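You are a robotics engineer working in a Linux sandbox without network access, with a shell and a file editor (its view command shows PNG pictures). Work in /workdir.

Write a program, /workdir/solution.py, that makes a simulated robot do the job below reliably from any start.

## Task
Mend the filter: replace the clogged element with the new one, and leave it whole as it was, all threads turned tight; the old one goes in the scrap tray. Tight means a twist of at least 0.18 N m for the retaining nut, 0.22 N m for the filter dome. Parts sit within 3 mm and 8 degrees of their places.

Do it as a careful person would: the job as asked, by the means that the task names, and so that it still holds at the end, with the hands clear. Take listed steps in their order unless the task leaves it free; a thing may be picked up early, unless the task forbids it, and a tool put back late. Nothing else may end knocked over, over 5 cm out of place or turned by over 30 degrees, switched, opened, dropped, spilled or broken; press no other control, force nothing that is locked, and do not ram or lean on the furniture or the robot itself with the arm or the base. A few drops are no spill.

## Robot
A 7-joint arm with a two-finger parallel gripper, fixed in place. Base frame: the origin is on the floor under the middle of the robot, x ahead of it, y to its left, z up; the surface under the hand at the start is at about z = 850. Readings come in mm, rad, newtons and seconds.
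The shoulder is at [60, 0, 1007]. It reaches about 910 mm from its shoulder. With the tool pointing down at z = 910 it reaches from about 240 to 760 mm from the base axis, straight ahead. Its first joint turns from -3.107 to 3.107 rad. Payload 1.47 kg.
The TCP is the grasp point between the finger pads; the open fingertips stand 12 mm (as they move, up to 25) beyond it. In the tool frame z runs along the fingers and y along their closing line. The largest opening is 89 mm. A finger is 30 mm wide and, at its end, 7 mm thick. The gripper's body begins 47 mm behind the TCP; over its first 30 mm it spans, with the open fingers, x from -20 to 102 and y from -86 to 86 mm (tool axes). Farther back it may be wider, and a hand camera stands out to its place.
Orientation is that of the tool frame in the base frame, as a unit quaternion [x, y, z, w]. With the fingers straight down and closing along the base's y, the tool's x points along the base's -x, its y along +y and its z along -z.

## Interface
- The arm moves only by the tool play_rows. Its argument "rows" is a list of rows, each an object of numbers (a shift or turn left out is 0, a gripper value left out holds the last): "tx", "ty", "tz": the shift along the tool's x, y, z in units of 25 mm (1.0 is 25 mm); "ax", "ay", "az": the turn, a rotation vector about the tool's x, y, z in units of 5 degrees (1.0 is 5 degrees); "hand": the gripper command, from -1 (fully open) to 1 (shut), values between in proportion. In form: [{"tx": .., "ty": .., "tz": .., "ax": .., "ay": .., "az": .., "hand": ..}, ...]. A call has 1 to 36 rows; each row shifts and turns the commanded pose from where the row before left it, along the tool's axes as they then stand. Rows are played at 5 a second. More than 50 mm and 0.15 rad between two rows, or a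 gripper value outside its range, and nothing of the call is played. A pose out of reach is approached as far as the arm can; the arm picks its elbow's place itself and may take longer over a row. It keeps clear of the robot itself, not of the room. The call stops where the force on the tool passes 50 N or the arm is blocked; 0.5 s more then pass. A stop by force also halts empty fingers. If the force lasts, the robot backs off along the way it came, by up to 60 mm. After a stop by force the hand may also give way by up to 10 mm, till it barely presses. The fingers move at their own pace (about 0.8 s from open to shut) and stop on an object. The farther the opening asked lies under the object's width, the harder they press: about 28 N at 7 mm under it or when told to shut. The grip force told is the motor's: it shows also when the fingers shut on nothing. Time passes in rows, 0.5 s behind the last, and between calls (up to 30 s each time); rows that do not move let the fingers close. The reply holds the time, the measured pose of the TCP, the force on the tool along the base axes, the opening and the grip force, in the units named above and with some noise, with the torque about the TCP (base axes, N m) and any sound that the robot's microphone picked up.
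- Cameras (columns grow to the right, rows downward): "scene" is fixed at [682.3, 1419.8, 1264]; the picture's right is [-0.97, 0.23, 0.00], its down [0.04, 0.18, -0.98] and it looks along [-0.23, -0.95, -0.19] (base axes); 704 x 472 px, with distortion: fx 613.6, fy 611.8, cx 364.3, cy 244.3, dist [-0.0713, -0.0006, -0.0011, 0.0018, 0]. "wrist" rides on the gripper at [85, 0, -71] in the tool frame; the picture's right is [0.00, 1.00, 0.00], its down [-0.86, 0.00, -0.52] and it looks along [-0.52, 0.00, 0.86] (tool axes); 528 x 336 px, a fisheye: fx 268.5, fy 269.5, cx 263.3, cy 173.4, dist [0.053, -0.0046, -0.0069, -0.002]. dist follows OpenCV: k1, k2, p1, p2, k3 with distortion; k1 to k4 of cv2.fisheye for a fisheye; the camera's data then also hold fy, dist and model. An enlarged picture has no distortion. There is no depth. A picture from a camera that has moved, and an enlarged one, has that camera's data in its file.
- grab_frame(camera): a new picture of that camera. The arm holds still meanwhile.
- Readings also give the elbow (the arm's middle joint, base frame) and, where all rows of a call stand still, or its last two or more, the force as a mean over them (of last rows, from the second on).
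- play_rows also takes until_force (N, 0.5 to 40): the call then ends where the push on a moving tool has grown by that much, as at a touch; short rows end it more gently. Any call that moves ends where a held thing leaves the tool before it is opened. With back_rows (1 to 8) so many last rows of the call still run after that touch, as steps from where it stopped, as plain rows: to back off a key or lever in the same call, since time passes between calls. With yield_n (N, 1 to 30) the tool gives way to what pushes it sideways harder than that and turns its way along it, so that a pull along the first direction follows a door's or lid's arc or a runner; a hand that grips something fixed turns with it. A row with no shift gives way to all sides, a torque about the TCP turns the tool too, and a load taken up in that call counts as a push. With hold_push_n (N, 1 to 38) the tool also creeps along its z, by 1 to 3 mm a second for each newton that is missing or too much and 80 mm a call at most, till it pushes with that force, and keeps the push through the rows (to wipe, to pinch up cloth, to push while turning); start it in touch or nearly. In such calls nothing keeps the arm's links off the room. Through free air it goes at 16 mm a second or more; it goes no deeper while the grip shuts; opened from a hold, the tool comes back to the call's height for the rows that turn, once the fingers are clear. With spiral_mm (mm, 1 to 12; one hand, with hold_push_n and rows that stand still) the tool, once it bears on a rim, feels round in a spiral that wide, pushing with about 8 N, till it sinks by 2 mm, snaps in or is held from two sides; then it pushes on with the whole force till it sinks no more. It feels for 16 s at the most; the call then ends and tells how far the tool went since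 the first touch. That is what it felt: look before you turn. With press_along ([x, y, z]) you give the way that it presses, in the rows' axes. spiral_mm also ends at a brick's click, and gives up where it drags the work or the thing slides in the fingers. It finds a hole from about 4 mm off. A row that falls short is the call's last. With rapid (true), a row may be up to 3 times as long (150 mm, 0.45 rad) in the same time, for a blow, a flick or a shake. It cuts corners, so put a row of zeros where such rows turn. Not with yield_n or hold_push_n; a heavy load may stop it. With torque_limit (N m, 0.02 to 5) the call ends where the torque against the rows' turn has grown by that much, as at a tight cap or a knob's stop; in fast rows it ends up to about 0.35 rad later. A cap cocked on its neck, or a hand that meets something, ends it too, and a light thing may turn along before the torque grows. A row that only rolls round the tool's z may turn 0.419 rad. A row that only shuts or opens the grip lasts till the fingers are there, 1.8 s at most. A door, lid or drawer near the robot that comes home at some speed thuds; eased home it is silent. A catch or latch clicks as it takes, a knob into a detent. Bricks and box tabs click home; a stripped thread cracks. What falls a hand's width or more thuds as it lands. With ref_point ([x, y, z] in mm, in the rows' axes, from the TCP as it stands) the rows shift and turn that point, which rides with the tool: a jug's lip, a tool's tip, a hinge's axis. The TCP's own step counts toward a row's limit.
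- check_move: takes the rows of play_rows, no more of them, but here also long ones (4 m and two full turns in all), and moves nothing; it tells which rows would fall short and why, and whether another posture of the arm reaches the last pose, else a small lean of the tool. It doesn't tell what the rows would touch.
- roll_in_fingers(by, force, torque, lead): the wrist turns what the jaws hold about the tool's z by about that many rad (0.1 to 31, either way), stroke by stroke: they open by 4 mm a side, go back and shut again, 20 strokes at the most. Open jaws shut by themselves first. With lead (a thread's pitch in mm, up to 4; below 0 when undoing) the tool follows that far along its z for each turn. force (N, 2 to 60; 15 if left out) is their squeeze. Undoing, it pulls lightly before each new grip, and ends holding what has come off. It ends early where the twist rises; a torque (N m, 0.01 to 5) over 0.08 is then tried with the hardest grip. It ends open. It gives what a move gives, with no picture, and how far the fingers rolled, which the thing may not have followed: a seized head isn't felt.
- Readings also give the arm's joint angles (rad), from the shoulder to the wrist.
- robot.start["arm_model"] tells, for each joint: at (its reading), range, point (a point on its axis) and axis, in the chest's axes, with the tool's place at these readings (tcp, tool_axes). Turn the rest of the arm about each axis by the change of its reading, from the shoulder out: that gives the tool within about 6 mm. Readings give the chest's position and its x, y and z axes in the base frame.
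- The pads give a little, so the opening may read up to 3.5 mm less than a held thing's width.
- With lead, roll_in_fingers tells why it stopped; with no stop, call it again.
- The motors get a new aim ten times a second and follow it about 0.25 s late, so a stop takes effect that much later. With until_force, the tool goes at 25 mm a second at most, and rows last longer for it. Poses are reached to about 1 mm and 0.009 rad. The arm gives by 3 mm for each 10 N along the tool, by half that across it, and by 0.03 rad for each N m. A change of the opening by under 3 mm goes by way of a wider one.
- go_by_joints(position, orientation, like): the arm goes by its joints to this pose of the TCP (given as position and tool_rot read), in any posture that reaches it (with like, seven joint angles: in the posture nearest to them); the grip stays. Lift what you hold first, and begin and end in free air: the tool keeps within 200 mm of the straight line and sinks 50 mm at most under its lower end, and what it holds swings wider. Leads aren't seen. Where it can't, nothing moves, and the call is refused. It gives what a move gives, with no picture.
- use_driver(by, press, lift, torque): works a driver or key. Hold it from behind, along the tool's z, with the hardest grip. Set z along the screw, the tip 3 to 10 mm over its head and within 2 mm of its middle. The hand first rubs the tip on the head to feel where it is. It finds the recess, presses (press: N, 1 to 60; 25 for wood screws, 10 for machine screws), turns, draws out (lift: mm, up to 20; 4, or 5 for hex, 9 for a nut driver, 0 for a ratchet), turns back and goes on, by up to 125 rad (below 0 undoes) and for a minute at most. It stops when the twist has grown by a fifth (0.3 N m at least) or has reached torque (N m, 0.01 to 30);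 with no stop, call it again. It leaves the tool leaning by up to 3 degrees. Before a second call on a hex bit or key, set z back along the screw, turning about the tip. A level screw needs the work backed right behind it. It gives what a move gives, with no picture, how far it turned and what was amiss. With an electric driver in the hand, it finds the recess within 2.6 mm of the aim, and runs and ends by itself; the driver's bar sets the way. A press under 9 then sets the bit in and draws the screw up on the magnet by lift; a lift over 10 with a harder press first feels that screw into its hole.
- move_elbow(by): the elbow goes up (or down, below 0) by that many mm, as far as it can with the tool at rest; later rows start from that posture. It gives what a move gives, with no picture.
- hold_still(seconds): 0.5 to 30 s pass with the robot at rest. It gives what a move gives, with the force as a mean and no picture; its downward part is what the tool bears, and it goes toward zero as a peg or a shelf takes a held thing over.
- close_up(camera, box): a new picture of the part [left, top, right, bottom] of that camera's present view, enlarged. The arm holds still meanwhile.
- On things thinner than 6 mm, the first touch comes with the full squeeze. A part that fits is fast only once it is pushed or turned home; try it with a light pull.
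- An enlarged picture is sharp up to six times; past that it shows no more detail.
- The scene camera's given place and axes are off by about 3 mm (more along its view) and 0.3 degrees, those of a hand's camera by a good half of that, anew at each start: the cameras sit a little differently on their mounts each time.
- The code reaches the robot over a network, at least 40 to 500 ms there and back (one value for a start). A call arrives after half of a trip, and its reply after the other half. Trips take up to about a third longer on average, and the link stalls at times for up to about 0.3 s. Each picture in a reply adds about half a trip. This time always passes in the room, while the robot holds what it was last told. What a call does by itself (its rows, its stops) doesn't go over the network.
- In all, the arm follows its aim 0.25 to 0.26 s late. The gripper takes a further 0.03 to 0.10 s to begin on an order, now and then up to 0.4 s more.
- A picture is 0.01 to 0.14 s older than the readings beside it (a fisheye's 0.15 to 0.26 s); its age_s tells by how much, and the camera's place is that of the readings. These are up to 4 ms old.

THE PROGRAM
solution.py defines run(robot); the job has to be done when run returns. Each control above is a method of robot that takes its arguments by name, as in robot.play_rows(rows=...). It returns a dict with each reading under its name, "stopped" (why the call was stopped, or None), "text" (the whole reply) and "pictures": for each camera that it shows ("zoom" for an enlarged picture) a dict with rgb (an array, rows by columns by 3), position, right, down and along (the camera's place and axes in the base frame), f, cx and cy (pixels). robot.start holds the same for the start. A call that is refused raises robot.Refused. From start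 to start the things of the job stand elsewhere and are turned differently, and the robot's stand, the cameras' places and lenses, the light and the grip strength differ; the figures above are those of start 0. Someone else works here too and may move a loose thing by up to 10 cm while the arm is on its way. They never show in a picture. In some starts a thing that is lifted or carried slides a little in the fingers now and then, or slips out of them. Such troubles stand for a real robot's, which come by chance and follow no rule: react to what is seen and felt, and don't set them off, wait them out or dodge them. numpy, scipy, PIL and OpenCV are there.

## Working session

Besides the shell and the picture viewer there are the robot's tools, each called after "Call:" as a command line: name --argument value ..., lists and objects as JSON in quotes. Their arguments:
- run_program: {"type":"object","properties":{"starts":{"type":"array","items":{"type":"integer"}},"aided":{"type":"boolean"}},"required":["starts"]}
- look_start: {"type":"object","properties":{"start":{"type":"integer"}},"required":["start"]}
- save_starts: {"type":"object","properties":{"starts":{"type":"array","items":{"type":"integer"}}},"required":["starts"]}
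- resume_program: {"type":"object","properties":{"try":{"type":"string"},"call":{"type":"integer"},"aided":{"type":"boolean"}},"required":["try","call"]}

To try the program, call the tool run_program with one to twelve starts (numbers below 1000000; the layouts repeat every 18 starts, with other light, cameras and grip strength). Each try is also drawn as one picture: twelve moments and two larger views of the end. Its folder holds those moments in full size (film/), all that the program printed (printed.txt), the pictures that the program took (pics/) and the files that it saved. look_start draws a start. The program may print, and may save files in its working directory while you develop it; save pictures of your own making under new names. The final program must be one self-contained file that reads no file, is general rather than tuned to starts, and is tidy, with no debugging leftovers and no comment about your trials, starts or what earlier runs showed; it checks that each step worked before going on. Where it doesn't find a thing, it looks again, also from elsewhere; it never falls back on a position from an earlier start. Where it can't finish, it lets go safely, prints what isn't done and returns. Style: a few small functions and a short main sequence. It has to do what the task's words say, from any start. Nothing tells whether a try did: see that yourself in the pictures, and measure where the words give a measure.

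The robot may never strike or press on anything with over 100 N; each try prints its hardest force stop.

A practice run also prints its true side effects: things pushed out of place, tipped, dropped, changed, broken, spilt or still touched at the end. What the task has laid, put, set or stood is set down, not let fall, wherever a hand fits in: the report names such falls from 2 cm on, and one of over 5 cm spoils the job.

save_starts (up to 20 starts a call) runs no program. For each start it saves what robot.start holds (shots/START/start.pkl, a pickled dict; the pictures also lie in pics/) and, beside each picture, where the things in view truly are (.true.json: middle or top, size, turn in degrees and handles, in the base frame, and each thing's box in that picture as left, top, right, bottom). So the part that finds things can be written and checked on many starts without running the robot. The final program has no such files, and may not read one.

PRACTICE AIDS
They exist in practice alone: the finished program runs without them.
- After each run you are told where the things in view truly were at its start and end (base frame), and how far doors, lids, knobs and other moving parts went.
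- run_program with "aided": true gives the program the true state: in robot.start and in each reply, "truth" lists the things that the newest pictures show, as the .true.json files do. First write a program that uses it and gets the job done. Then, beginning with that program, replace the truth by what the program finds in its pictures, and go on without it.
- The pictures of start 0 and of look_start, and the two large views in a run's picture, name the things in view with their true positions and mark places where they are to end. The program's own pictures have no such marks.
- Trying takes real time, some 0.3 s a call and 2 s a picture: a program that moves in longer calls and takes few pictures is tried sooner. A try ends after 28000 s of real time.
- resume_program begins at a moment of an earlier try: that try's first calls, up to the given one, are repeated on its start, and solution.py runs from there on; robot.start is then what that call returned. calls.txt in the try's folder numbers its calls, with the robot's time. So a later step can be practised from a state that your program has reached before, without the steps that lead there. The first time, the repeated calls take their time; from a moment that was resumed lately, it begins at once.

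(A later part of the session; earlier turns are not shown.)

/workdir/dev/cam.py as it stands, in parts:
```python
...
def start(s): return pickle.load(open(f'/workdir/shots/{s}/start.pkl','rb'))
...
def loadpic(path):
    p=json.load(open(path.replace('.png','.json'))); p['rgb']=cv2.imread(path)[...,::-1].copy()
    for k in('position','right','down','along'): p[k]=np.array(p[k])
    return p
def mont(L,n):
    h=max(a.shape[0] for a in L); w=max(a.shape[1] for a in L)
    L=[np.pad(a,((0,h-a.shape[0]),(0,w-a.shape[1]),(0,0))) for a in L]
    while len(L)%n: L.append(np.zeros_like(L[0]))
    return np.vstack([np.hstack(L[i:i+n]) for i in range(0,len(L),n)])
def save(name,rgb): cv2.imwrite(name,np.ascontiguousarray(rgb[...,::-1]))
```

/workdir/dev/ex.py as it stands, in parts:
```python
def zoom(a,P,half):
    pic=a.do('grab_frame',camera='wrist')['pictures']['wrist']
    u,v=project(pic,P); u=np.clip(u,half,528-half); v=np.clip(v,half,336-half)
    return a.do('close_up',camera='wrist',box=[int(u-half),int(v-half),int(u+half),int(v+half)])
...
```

```bash
cd /workdir; ls; ls dev runs; cat dev/cam.py dev/base.py dev/kin.py
```

```text
dev
m_s0.png
m_s1.png
m_w0.png
m_w1.png
pics
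runs
shots
solution.py
start0
dev:
an1.py
base.py
cam.py
ex.py
kin.py
o.png
pipe1.py
pipe2.py
pipe3.py
pipe4.py
post0.py
post1.py
scene2.txt

runs:
003_start2
004_start2
005_start2
006_start2
007_start2
008_start2
009_start2
010_start2
011_start2
012_start2
import numpy as np, cv2, pickle, json
def axes(p): return np.array([p['right'],p['down'],p['along']],float)
def project(p,P):
    P=np.asarray(P,float); c=(P-np.asarray(p['position']))@axes(p).T
    x,y,z=c[...,0],c[...,1],c[...,2]
    m=p.get('model'); k=p.get('dist')
    if m=='fisheye':
        r=np.hypot(x,y)+1e-9; t=np.arctan2(r,z)
        td=t*(1+k[0]*t**2+k[1]*t**4+k[2]*t**6+k[3]*t**8); u=x/r*td; v=y/r*td
    else:
        z=np.maximum(z,1e-6); u=x/z; v=y/z
        if m=='radial':
            r2=u*u+v*v; g=1+k[0]*r2+k[1]*r2**2+k[4]*r2**3
            u,v=u*g+2*k[2]*u*v+k[3]*(r2+2*u*u), v*g+k[2]*(r2+2*v*v)+2*k[3]*u*v
    return np.stack([p['cx']+p['f']*u,p['cy']+p.get('fy',p['f'])*v],-1)
def ray(p,uv):
    uv=np.asarray(uv,float); sh=uv.shape[:-1]; uv=uv.reshape(-1,2)
    u=(uv[:,0]-p['cx'])/p['f']; v=(uv[:,1]-p['cy'])/p.get('fy',p['f'])
    m=p.get('model'); k=p.get('dist')
    if m=='fisheye':
        td=np.hypot(u,v)+1e-9; t=td.copy()
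        for _ in range(10): t=td/(1+k[0]*t**2+k[1]*t**4+k[2]*t**6+k[3]*t**8)
        d=np.stack([u/td*np.sin(t),v/td*np.sin(t),np.cos(t)],-1)
    else:
        if m=='radial':
            q=cv2.undistortPoints(np.stack([u,v],-1)[:,None],np.eye(3),np.array(k,float))[:,0]; u,v=q[:,0],q[:,1]
        d=np.stack([u,v,np.ones_like(u)],-1); d/=np.linalg.norm(d,axis=1,keepdims=True)
    return (d@axes(p)).reshape(*sh,3)
def onplane(p,uv,z):
    d=ray(p,uv); o=np.asarray(p['position']); return o+d*((z-o[2])/d[...,2])[...,None]
def ortho(p,z,x0,x1,y0,y1,res):
    xs=np.arange(x1,x0,-res); ys=np.arange(y1,y0,-res)
    X,Y=np.meshgrid(xs,ys,indexing='ij'); uv=project(p,np.stack([X,Y,np.full_like(X,z,dtype=float)],-1)).astype(np.float32)
    return cv2.remap(p['rgb'],uv[...,0],uv[...,1],cv2.INTER_LINEAR)
def start(s): return pickle.load(open(f'/workdir/shots/{s}/start.pkl','rb'))
def truth(s):
    t={}
    for q in (s%18,s%18+18,s):
        for c in('scene','wrist'):
            try:
                for x in json.load(open(f'/workdir/shots/{q}/pics/000_{c}.true.json'))['things']: t[x['name']]=x
            except FileNotFoundError: pass
    return t
def loadpic(path):
    p=json.load(open(path.replace('.png','.json'))); p['rgb']=cv2.imread(path)[...,::-1].copy()
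    for k in('position','right','down','along'): p[k]=np.array(p[k])
    return p
def mont(L,n):
    h=max(a.shape[0] for a in L); w=max(a.shape[1] for a in L)
    L=[np.pad(a,((0,h-a.shape[0]),(0,w-a.shape[1]),(0,0))) for a in L]
    while len(L)%n: L.append(np.zeros_like(L[0]))
    return np.vstack([np.hstack(L[i:i+n]) for i in range(0,len(L),n)])
def save(name,rgb): cv2.imwrite(name,np.ascontiguousarray(rgb[...,::-1]))
import numpy as np, cv2, time, pickle
from scipy.spatial.transform import Rotation as Rot
def down(yaw):
    """yaw: azimuth of the tool's x (camera side)"""
    c,s=np.cos(yaw),np.sin(yaw)
    return Rot.from_matrix(np.array([[c,s,0],[s,-c,0],[0,0,-1]]).T)
class Arm:
    def __init__(s,robot): s.r=robot; s.last=robot.start
    def do(s,name,**k):
        r=getattr(s.r,name)(**k)
        if 'position' in r: s.last=r
        if name not in ('grab_frame','close_up'): print('>>',name[:5],{a:b for a,b in k.items() if a not in('rows','position','orientation','like')},len(k.get('rows',[])),brief(r))
        return r
    @property
    def p(s): return np.array(s.last['position'])
    @property
    def R(s): return Rot.from_quat(s.last['tool_rot'])
    def rows(s,p,R,step=30,turn=.14,hand=None):
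        p0,R0=s.p,s.R; d=np.array(p)-p0; w=(R0.inv()*R).as_rotvec()
        n=int(max(1,np.ceil(np.linalg.norm(d)/step),np.ceil(np.linalg.norm(w)/turn)))
        out=[]
        for i in range(n):
            t=(R0*Rot.from_rotvec(w*i/n)).inv().apply(d/n)/25; a=np.degrees(w/n)/5
            r=dict(tx=t[0],ty=t[1],tz=t[2],ax=a[0],ay=a[1],az=a[2]); r={k:float(v) for k,v in r.items()}
            if hand is not None: r['hand']=hand
            out.append(r)
        return out
    def move(s,p,R=None,step=30,hand=None,**k):
        rows=s.rows(p,R if R is not None else s.R,step,hand=hand)
        for i in range(0,len(rows),36): r=s.do('play_rows',rows=rows[i:i+36],**k)
        return r
    def grip(s,mm): return s.do('play_rows',rows=[dict(hand=float(np.clip(1-2*mm/89,-1,1)))])

def brief(r):
    R=Rot.from_quat(r['tool_rot']).as_matrix()
    x=[l for l in r['text'].split('\n') if not l.startswith(('chest','elbow','joints allow','t:','position','tool_rot','force','mean force','wrist_t','opening','gripper_f','joint ang','stops so'))]
    return f"t{r['t']} {r['position']} yaw {np.degrees(np.arctan2(R[1,0],R[0,0])):.0f} tilt {np.round(R[:2,2]*1000).astype(int)} F{r.get('mean force',r['force'])} T{r['wrist_torque']} o{r['opening']} g{r['gripper_force']} j3 {r['joint angles'][2]} j7 {r['joint angles'][6]} {'; '.join(x)}"
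from scipy.optimize import least_squares
class Kin:
    def __init__(s,st):
        m=st['arm_model']; s.at=np.array(m['at']); s.lim=np.array(m['range']); o=np.array(st['chest position'])
        s.pt=np.array(m['point'])+o; s.ax=np.array(m['axis']); s.ax/=np.linalg.norm(s.ax,axis=1,keepdims=True); s.tcp=np.array(m['tcp'])+o; s.R0=np.array(m['tool_axes']).T
    def fk(s,q):
        Rs=Rot.from_rotvec(s.ax*(np.asarray(q)-s.at)[:,None]).as_matrix(); R=np.eye(3); t=np.zeros(3); P=[]
        for Ri,p in zip(Rs,s.pt):
            P.append(R@p+t); t=t+R@(p-Ri@p); R=R@Ri
        return np.array(P+[R@s.tcp+t]),R@s.R0
    def swivel(s,P):
        u=P[5]-P[1]; u/=np.linalg.norm(u); l=np.cross([0,0,1],u); l/=np.linalg.norm(l); e=P[3]-P[1]
        return np.arctan2(e@l,e@np.cross(u,l))
    def ik(s,p,R,sw):
        az=np.arctan2(p[1],p[0]-60); Rm=R.as_matrix(); yaw=np.arctan2(Rm[1,0],Rm[0,0])
        q0=np.clip([az+sw,.5,-sw*1.5,1.3,0,1.4,(az-yaw+np.pi)%(2*np.pi)-np.pi],s.lim[:,0]+.02,s.lim[:,1]-.02)
        def f(q):
            P,Rq=s.fk(q); return np.r_[P[7]-p,200*Rot.from_matrix(Rq@Rm.T).as_rotvec(),100*(s.swivel(P)-sw)]
        r=least_squares(f,q0,bounds=s.lim.T,max_nfev=60); return r.x,np.abs(r.fun).max()
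```

```bash
cd /workdir; cat dev/pipe4.py; cat dev/post0.py dev/post1.py; cat shots/2/pics/000_wrist.true.json; cat shots/2/pics/000_wrist.json
```

```text
def lean(yaw,l): return down(np.radians(yaw))*Rot.from_rotvec([0,np.radians(l),0])
def screw(a,w,lead,z,tq,n):
    Y1=down(np.radians(135))
    for i in range(n):
        r=a.do('play_rows',rows=[{'tz':1/25}]+roll(np.pi,.2)+[{},{}],torque_limit=tq)
        if r['stopped']:
            a.do('hold_still',seconds=1); tr(szoom(a,V(F,940),50)); return
        if i<3:
            a.do('play_rows',rows=[{'tz':-3/25},{},{},{}]); a.do('play_rows',rows=[{'tz':3/25}])
        z=a.p[2]
        grip(a,w+10); a.do('play_rows',rows=roll(-np.pi)); settle(a,V(F,z),Y1); grip(a,0)
        if i%2: tr(szoom(a,V(F,940),50))
from cam import *
def polar(p,az,el):
    A,E=np.meshgrid(az,el)
    P=np.asarray(p['position'])+np.stack([np.cos(A)*np.cos(E),np.sin(A)*np.cos(E),np.sin(E)],-1)*100
    uv=project(p,P).astype(np.float32)
    ok=((P-p['position'])@p['along'])>(20 if p['model']=='fisheye' else 70)
    uv[~ok]=-10
    return cv2.remap(p['rgb'],uv[...,0],uv[...,1],cv2.INTER_LINEAR)
def corner(s):
    t=truth(s)['filter dome']; a=np.radians(t['yaw']+135); R=np.array([[np.cos(a),-np.sin(a)],[np.sin(a),np.cos(a)]])
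    return np.array(t['centre'][:2])+R@[-355.5,-2.5],R
if __name__=='__main__':
    L=[]
    for s in [0,1,2,5,7,8,9,13,14,17,18,22,23,31,34,15]:
        p=start(s)['pictures']['wrist']; c,R=corner(s)
        im=polar(p,np.radians(np.arange(180,-180,-.5)),np.radians(np.arange(-10,-88,-.5)))
        d=c-p['position'][:2]; u=int((180-np.degrees(np.arctan2(d[1],d[0])))*2)
        cv2.line(im,(u,0),(u,15),(0,255,0),1); cv2.putText(im,f'{s} {np.hypot(*d):.0f}',(5,20),0,0.6,(255,255,0),1)
        L.append(im)
    save('o.png',mont(L,2))
from post0 import *
def edges(p,xy,zs):
    """mean horizontal log-gradient along vertical lines at xy"""
    az=np.radians(np.arange(-180,180,.1)); el=np.radians(np.arange(-75,20,.5))
    im=polar(p,az,el).astype(np.float32).sum(2); ok=cv2.erode((im>0).astype(np.uint8),np.ones((3,15)))>0
    g=cv2.Sobel(cv2.GaussianBlur(np.log(im+30),(0,0),1),cv2.CV_32F,1,0)*ok
    d=xy-p['position'][:2]; r=np.hypot(d[...,0],d[...,1]); u=((np.degrees(np.arctan2(d[...,1],d[...,0]))+180)*10).round().astype(int)%3600
    e0=np.clip(((np.degrees(np.arctan2(zs[0]-p['position'][2],r))+75)*2).astype(int),0,len(el)); e1=np.clip(((np.degrees(np.arctan2(zs[1]-p['position'][2],r))+75)*2).astype(int),0,len(el))
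    G=np.vstack([np.zeros((1,3600)),np.cumsum(g,0)]); N=np.vstack([np.zeros((1,3600)),np.cumsum(ok,0)])
    n=N[e1,u]-N[e0,u]
    return np.abs(G[e1,u]-G[e0,u])/np.maximum(n,1),n>8
X,Y=np.meshgrid(np.arange(150,-150,-.5),np.arange(150,-150,-.5),indexing='ij')
out=[]
for cam in('wrist','scene'):
    S=0;N=0
    for s in range(36):
        c,R=corner(s); p=start(s)['pictures'][cam]
        e,ok=edges(p,c+np.stack([X,Y],-1)@R.T,(870,1400)); S=S+np.sqrt(e)*ok;N=N+ok
    m=S/np.maximum(N,3); m=np.clip((m-np.percentile(m,30))/(m.max()-np.percentile(m,30)),0,1)
    im=np.dstack([(m*255).astype(np.uint8)]*3)
    for g in range(0,600,100): im[g,::4]=(0,255,0); im[::4,g]=(0,255,0)
    out.append(im)
save('o.png',np.hstack(out))
{"time_s": 0.0, "things": [{"name": "new element", "centre": [629.0, 427.0, 870.0], "size": [32.0, 32.0, 40.0], "yaw": 125.0, "tilt": 0, "foot_top_z": [850.0, 890.0], "box": [262, 239, 281, 267]}, {"name": "retaining nut", "centre": [566.0, 325.0, 943.0], "size": [30.0, 30.0, 15.0], "yaw": -135.0, "tilt": 0, "foot_top_z": [936.0, 951.0], "box": [194, 249, 216, 271]}, {"name": "filter dome", "centre": [566.0, 325.0, 922.0], "size": [57.0, 57.0, 76.0], "yaw": -135.0, "tilt": 0, "foot_top_z": [884.0, 960.0], "box": [183, 220, 229, 279]}, {"name": "clogged element", "centre": [566.0, 325.0, 916.0], "size": [32.0, 32.0, 40.0], "yaw": -135.0, "tilt": 0, "foot_top_z": [896.0, 936.0], "box": [195, 231, 220, 257]}, {"name": "vac scrap", "top": [484.0, 216.0, 854.0], "size": [89.0, 114.0], "yaw": -135.0}, {"name": "scrap tray", "centre": [484.0, 216.0, 864.0], "size": [95.0, 120.0, 28.0], "yaw": -135.0, "tilt": 0, "foot_top_z": [850.0, 878.0], "box": [103, 140, 185, 222]}]}{"position": [256.8, 410.0, 1207.2], "right": [-0.0002, 1.0, 0.0002], "down": [0.8558, -0.0, 0.5174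], "along": [0.5174, 0.0003, -0.8558], "f": 268.5, "cx": 263.3, "cy": 173.4, "fy": 269.5, "dist": [0.053, -0.0046, -0.0069, -0.002], "model": "fisheye", "age_s": 0.182}
```

```bash
cd /workdir; cat dev/pipe1.py dev/pipe2.py dev/pipe3.py; python -c "
import sys; sys.path.insert(0,'dev')
from cam import *
s=start(2); print({k:(v if k!='pictures' else list(v)) for k,v in s.items()})
"
```

```text
def hand(mm): return float(np.clip(1-2*mm/89,-1,1))
def settle(a,p,R):
    for i in range(4):
        if np.linalg.norm((a.p-p)[:2])<.6 and abs(a.p[2]-p[2])<1 and (a.R*R.inv()).magnitude()<.009: return
        a.do('play_rows',rows=a.rows(p,R,hand=a.h)+[{}])
def go(a,p,R,sw=-.5):
    q,e=a.k.ik(np.array(p,float),R,sw); print('ik',q.round(3),e)
    a.do('go_by_joints',position=[float(v) for v in p],orientation=[float(v) for v in R.as_quat()],like=[float(v) for v in q])
def mv(a,p,R=None,step=30,**k): return a.move(np.array(p,float),R,step,hand=a.h,**k)
def grip(a,mm): a.h=hand(mm); return a.grip(mm)
def look(a,P,half=60):
    pic=dict(a.wr); R=a.R.as_matrix(); u,v=project(pic,(np.array(P)-a.p)@R); u=np.clip(u,half,528-half); v=np.clip(v,half,336-half)
    r=a.do('close_up',camera='wrist',box=[int(u-half),int(v-half),int(u+half),int(v+half)]); tr(r); return r
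def setup(robot):
    a=Arm(robot); a.scene=SC; a.k=Kin(ST); a.h=-1
    a.wr={'position':np.array([84.9,-.2,-70.7]),'right':[0,1,0],'down':[-.8558,0,-.5174],'along':[-.5174,0,.8558],'f':268.5,'cx':263.3,'cy':173.4,'fy':269.5,'dist':[0.053,-0.0046,-0.0069,-0.002],'model':'fisheye'}
    return a
def V(xy,z): return np.array([xy[0],xy[1],z],float)
F=(565.6,325.2); D=(450,430); N=(530,470); E=(629,427); TR=(484,216)
Y=down(np.radians(100))
def unscrew(a,lead):
    for i in range(3):
        r=a.do('roll_in_fingers',by=-31,lead=-lead,force=20)
        tr(szoom(a,V(F,940),50))
        if r['stopped']: break
    a.h=1.
def park(a,xy,z,w):
    go(a,V(xy,1040),Y); a.do('hold_still',seconds=1); look(a,a.p,100)
    mv(a,V(xy,z+12),Y); mv(a,V(xy,z-10),Y,step=2,until_force=4); grip(a,w); mv(a,V(xy,z+65),Y); look(a,V(xy,z),70); mv(a,V(xy,1030),Y)
def roll(ang,step=.4):
    n=int(np.ceil(abs(ang)/step)); return [{'az':float(np.degrees(ang/n)/5)}]*n
def stroke_off(a,w,lead,z,Y0,first=False):
    settle(a,V(F,z),Y0)
    grip(a,0)
    if first:
        for i in range(10): a.do('play_rows',rows=roll(-.03)+[{},{}])
        a.do('play_rows',rows=[{'tz':-1/25}]+roll(-np.pi+.3)+[{},{}],torque_limit=1.2)
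    else:
        a.do('play_rows',rows=[{'tz':-1/25}]+roll(-np.pi)+[{},{}],torque_limit=1.2)
    r=a.do('play_rows',rows=[{'tz':-2/25},{},{},{}])
    if abs(r['mean force'][2])<1.5: return True
    a.do('play_rows',rows=[{'tz':2/25}]); grip(a,w+10)
    a.do('play_rows',rows=roll(np.pi))
def unscrew2(a,w,lead,z):
    Y0=down(np.radians(-45))
    for i in range(16):
        if stroke_off(a,w,lead,z+lead*i/2,Y0,i==0): break
        if i%2: tr(szoom(a,V(F,940),50))
    tr(szoom(a,V(F,940),50))
Y0=down(np.radians(-45))
def truth_of(a,name):
    r=robot_.close_up(camera='scene',box=[0,0,704,472])
    return [t for t in r['truth'] if t['name']==name][0]
def mv(a,p,R=None,step=30,**k):
    rows=a.rows(np.array(p,float),R if R is not None else a.R,step,hand=a.h)
    for i in range(0,len(rows),8 if k else 36):
        r=a.do('play_rows',rows=rows[i:i+(8 if k else 36)],**k)
        if r['stopped']: break
    return r
def park(a,xy,z,w):
    go(a,V(xy,1010),Y)
    mv(a,V(xy,z+12),Y); mv(a,V(xy,z-10),Y,step=2,until_force=4); grip(a,w); mv(a,V(xy,z+65),Y); look(a,V(xy,z),70); mv(a,V(xy,1010),Y)
def pick(a,xy,z,w,up=1010):
    go(a,V(xy,up),Y); grip(a,w); mv(a,V(xy,z),Y); settle(a,V(xy,z),Y); grip(a,0); mv(a,V(xy,up),Y)
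{'stopped': None, 'text': 't: 0.0\nposition: [341.7, 410.2, 1136.5]\ntool_rot: [0.0, 1.0, 0.0, 0.0]\nforce: [-1.0, 0.1, 0.4]\nwrist_torque: [0.03, -0.03, 0.03]\nopening: 88.8\ngripper_force: 0.0\njoint angles: [0.967, 0.103, 0.002, 1.431, 0.0, 1.607, -2.173]\nelbow: [104.3, 70.7, 1293.8]\nchest position: [-0.1, 0.0, 1007.0]\nchest axes: [[1.0, 0.0002, 0.0], [-0.0002, 1.0, 0.0], [0.0, 0.0, 1.0]]', 't': 0.0, 'position': [341.7, 410.2, 1136.5], 'tool_rot': [0.0, 1.0, 0.0, 0.0], 'force': [-1.0, 0.1, 0.4], 'wrist_torque': [0.03, -0.03, 0.03], 'opening': 88.8, 'gripper_force': 0.0, 'joint angles': [0.967, 0.103, 0.002, 1.431, 0.0, 1.607, -2.173], 'elbow': [104.3, 70.7, 1293.8], 'chest position': [-0.1, 0.0, 1007.0], 'chest axes': [[1.0, 0.0002, 0.0], [-0.0002, 1.0, 0.0], [0.0, 0.0, 1.0]], 'pictures': ['scene', 'wrist'], 'arm_model': {'at': [0.96656, 0.10297, 0.00244, 1.43047, -0.00035, 1.60815, -2.17276], 'range': [[-3.05433, 3.05433], [-2.02458, 2.05949], [-3.05433, 3.05433], [-0.05236, 3.15905], [-3.05433, 3.05433], [-1.65806, 3.10669], [-3.05433, 3.05433]], 'point': [[60.0, 0.0, 0.0], [60.0, 0.0, 0.0], [77.1, 24.8, 291.4], [106.7, 67.8, 286.1], [298.8, 347.6, 376.3], [298.8, 347.6, 376.3], [341.8, 410.2, 279.3]], 'axis': [[0.0, 0.0, 1.0], [-0.8229, 0.5682, 0.0], [0.0584, 0.0846, 0.9947], [-0.8243, 0.5661, 0.0003], [0.5657, 0.8238, 0.0374], [-0.8243, 0.5661, 0.0], [0.0001, 0.0, -1.0]], 'slides': [False, False, False, False, False, False, False], 'tcp': [341.9, 410.2, 129.5], 'tool_axes': [[-1.0, -0.0002, -0.0001], [-0.0002, 1.0, 0.0], [0.0001, 0.0, -1.0]]}}
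```

View /workdir/m_w0.png

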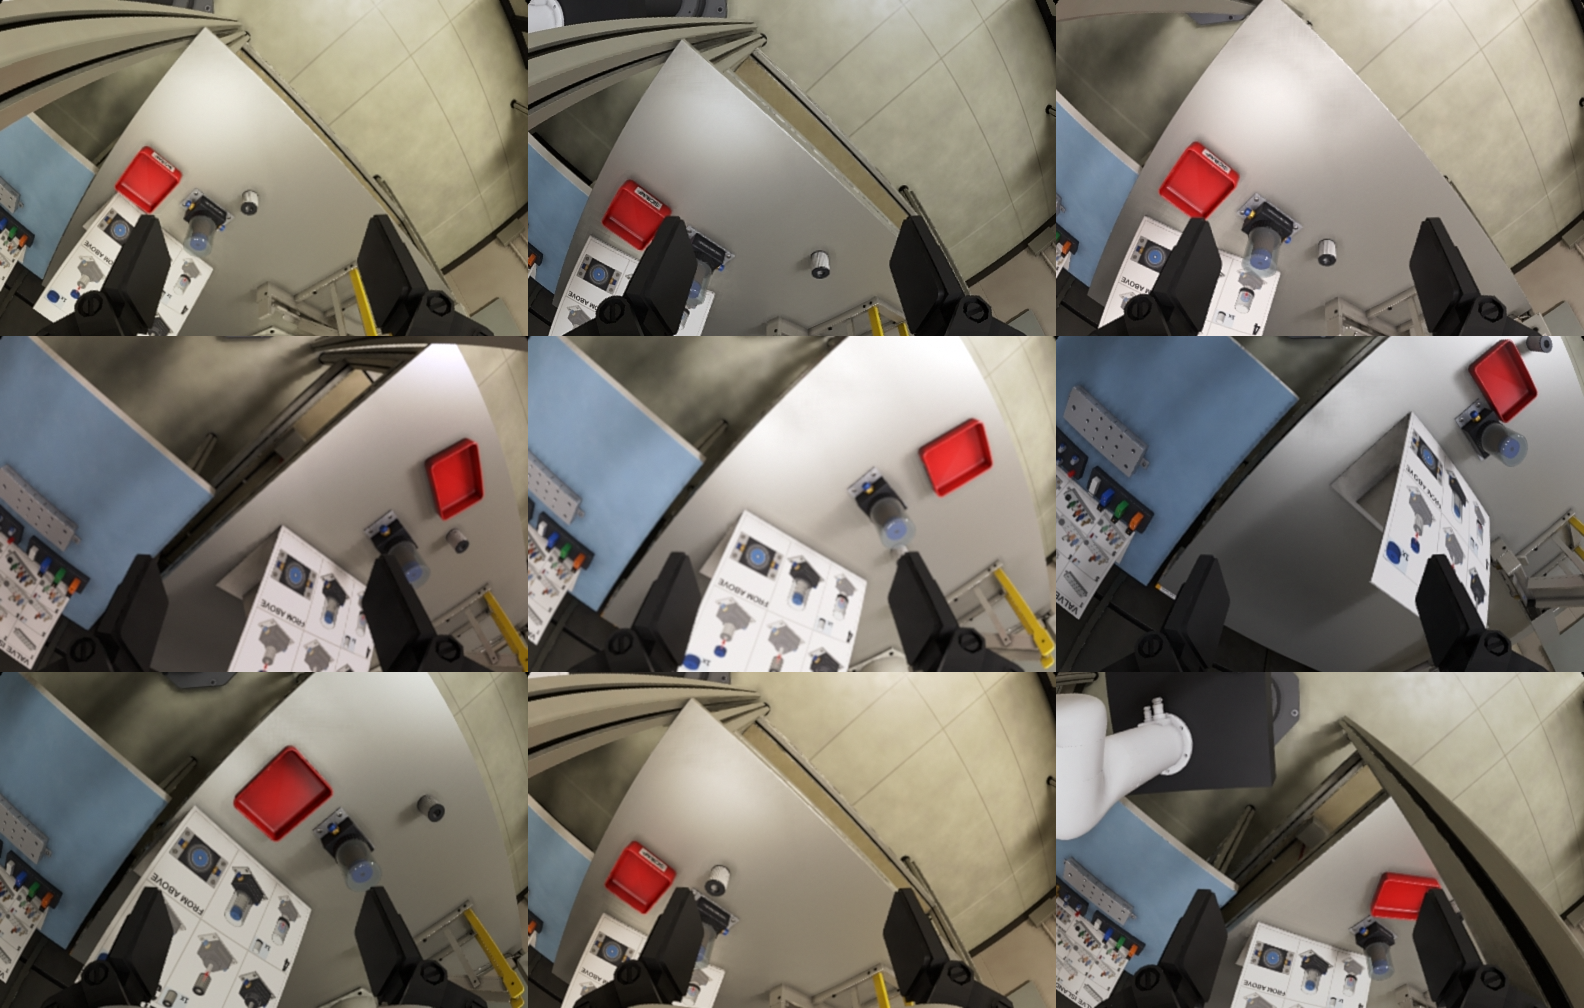

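View /workdir/m_s0.png

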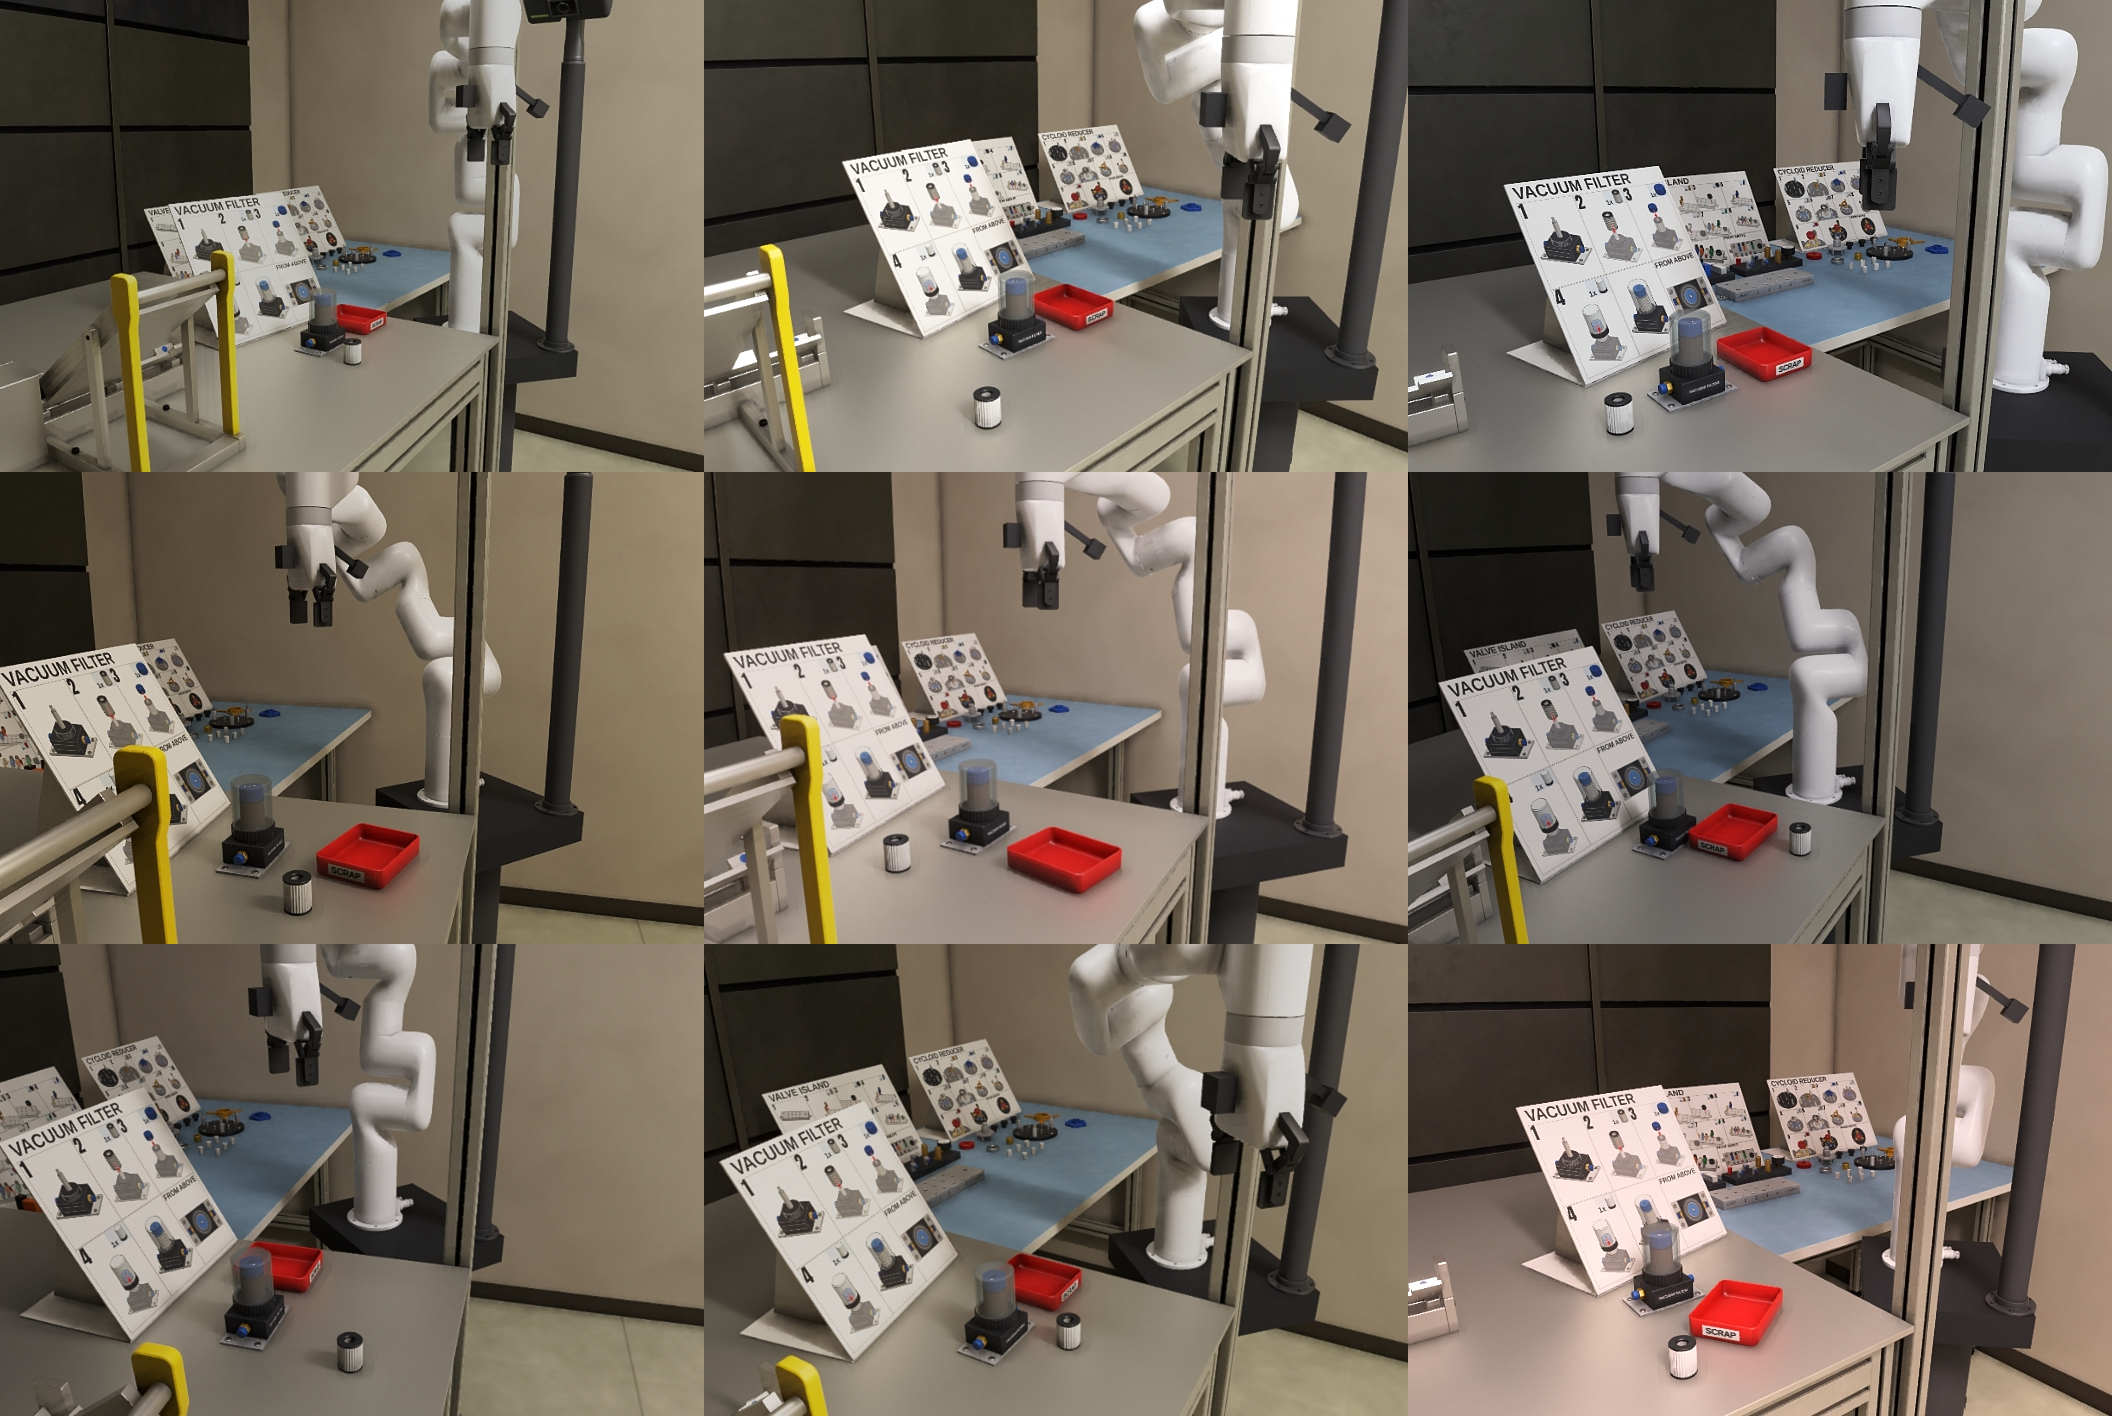

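Call:
save_starts --starts '[36,37,38,39,40,41,42,43,44,45,46,47,48,49,50,51,52,53]'

```text
shots/36: start.pkl, pics/000_scene.true.json, pics/000_wrist.true.json
shots/37: start.pkl, pics/000_scene.true.json, pics/000_wrist.true.json
shots/38: start.pkl, pics/000_scene.true.json, pics/000_wrist.true.json
shots/39: start.pkl, pics/000_scene.true.json, pics/000_wrist.true.json
shots/40: start.pkl, pics/000_scene.true.json, pics/000_wrist.true.json
shots/41: start.pkl, pics/000_scene.true.json, pics/000_wrist.true.json
shots/42: start.pkl, pics/000_scene.true.json, pics/000_wrist.true.json
shots/43: start.pkl, pics/000_scene.true.json, pics/000_wrist.true.json
shots/44: start.pkl, pics/000_scene.true.json, pics/000_wrist.true.json
shots/45: start.pkl, pics/000_scene.true.json, pics/000_wrist.true.json
shots/46: start.pkl, pics/000_scene.true.json, pics/000_wrist.true.json
shots/47: start.pkl, pics/000_scene.true.json, pics/000_wrist.true.json
shots/48: start.pkl, pics/000_scene.true.json, pics/000_wrist.true.json
shots/49: start.pkl, pics/000_scene.true.json, pics/000_wrist.true.json
shots/50: start.pkl, pics/000_scene.true.json, pics/000_wrist.true.json
shots/51: start.pkl, pics/000_scene.true.json, pics/000_wrist.true.json
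shots/52: start.pkl, pics/000_scene.true.json, pics/000_wrist.true.json
shots/53: start.pkl, pics/000_scene.true.json, pics/000_wrist.true.json
```

Call:
save_starts --starts '[54,55,56,57,58,59,60,61,62,63,64,65,66,67,68,69,70,71]'

```text
shots/54: start.pkl, pics/000_scene.true.json, pics/000_wrist.true.json
shots/55: start.pkl, pics/000_scene.true.json, pics/000_wrist.true.json
shots/56: start.pkl, pics/000_scene.true.json, pics/000_wrist.true.json
shots/57: start.pkl, pics/000_scene.true.json, pics/000_wrist.true.json
shots/58: start.pkl, pics/000_scene.true.json, pics/000_wrist.true.json
shots/59: start.pkl, pics/000_scene.true.json, pics/000_wrist.true.json
shots/60: start.pkl, pics/000_scene.true.json, pics/000_wrist.true.json
shots/61: start.pkl, pics/000_scene.true.json, pics/000_wrist.true.json
shots/62: start.pkl, pics/000_scene.true.json, pics/000_wrist.true.json
shots/63: start.pkl, pics/000_scene.true.json, pics/000_wrist.true.json
shots/64: start.pkl, pics/000_scene.true.json, pics/000_wrist.true.json
shots/65: start.pkl, pics/000_scene.true.json, pics/000_wrist.true.json
shots/66: start.pkl, pics/000_scene.true.json, pics/000_wrist.true.json
shots/67: start.pkl, pics/000_scene.true.json, pics/000_wrist.true.json
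shots/68: start.pkl, pics/000_scene.true.json, pics/000_wrist.true.json
shots/69: start.pkl, pics/000_scene.true.json, pics/000_wrist.true.json
shots/70: start.pkl, pics/000_scene.true.json, pics/000_wrist.true.json
shots/71: start.pkl, pics/000_scene.true.json, pics/000_wrist.true.json
```

```bash
cd /workdir/dev; cat > m1.py <<'E'
from cam import *
import glob
L=[]
for f in sorted(glob.glob('../runs/0*/pics/*zoom.png')):
    p=loadpic(f)
    if p['along'][2]<-.6 and p['f']>500:
        im=cv2.resize(p['rgb'],(264,264),interpolation=cv2.INTER_AREA); cv2.putText(im,f.split('/')[2][:3]+' '+f.split('/')[-1][:3],(3,14),0,.5,(255,255,0),1); L.append(im)
print(len(L)); save('o.png',mont(L[:35],7))
E
python m1.py
```

```text
54
```

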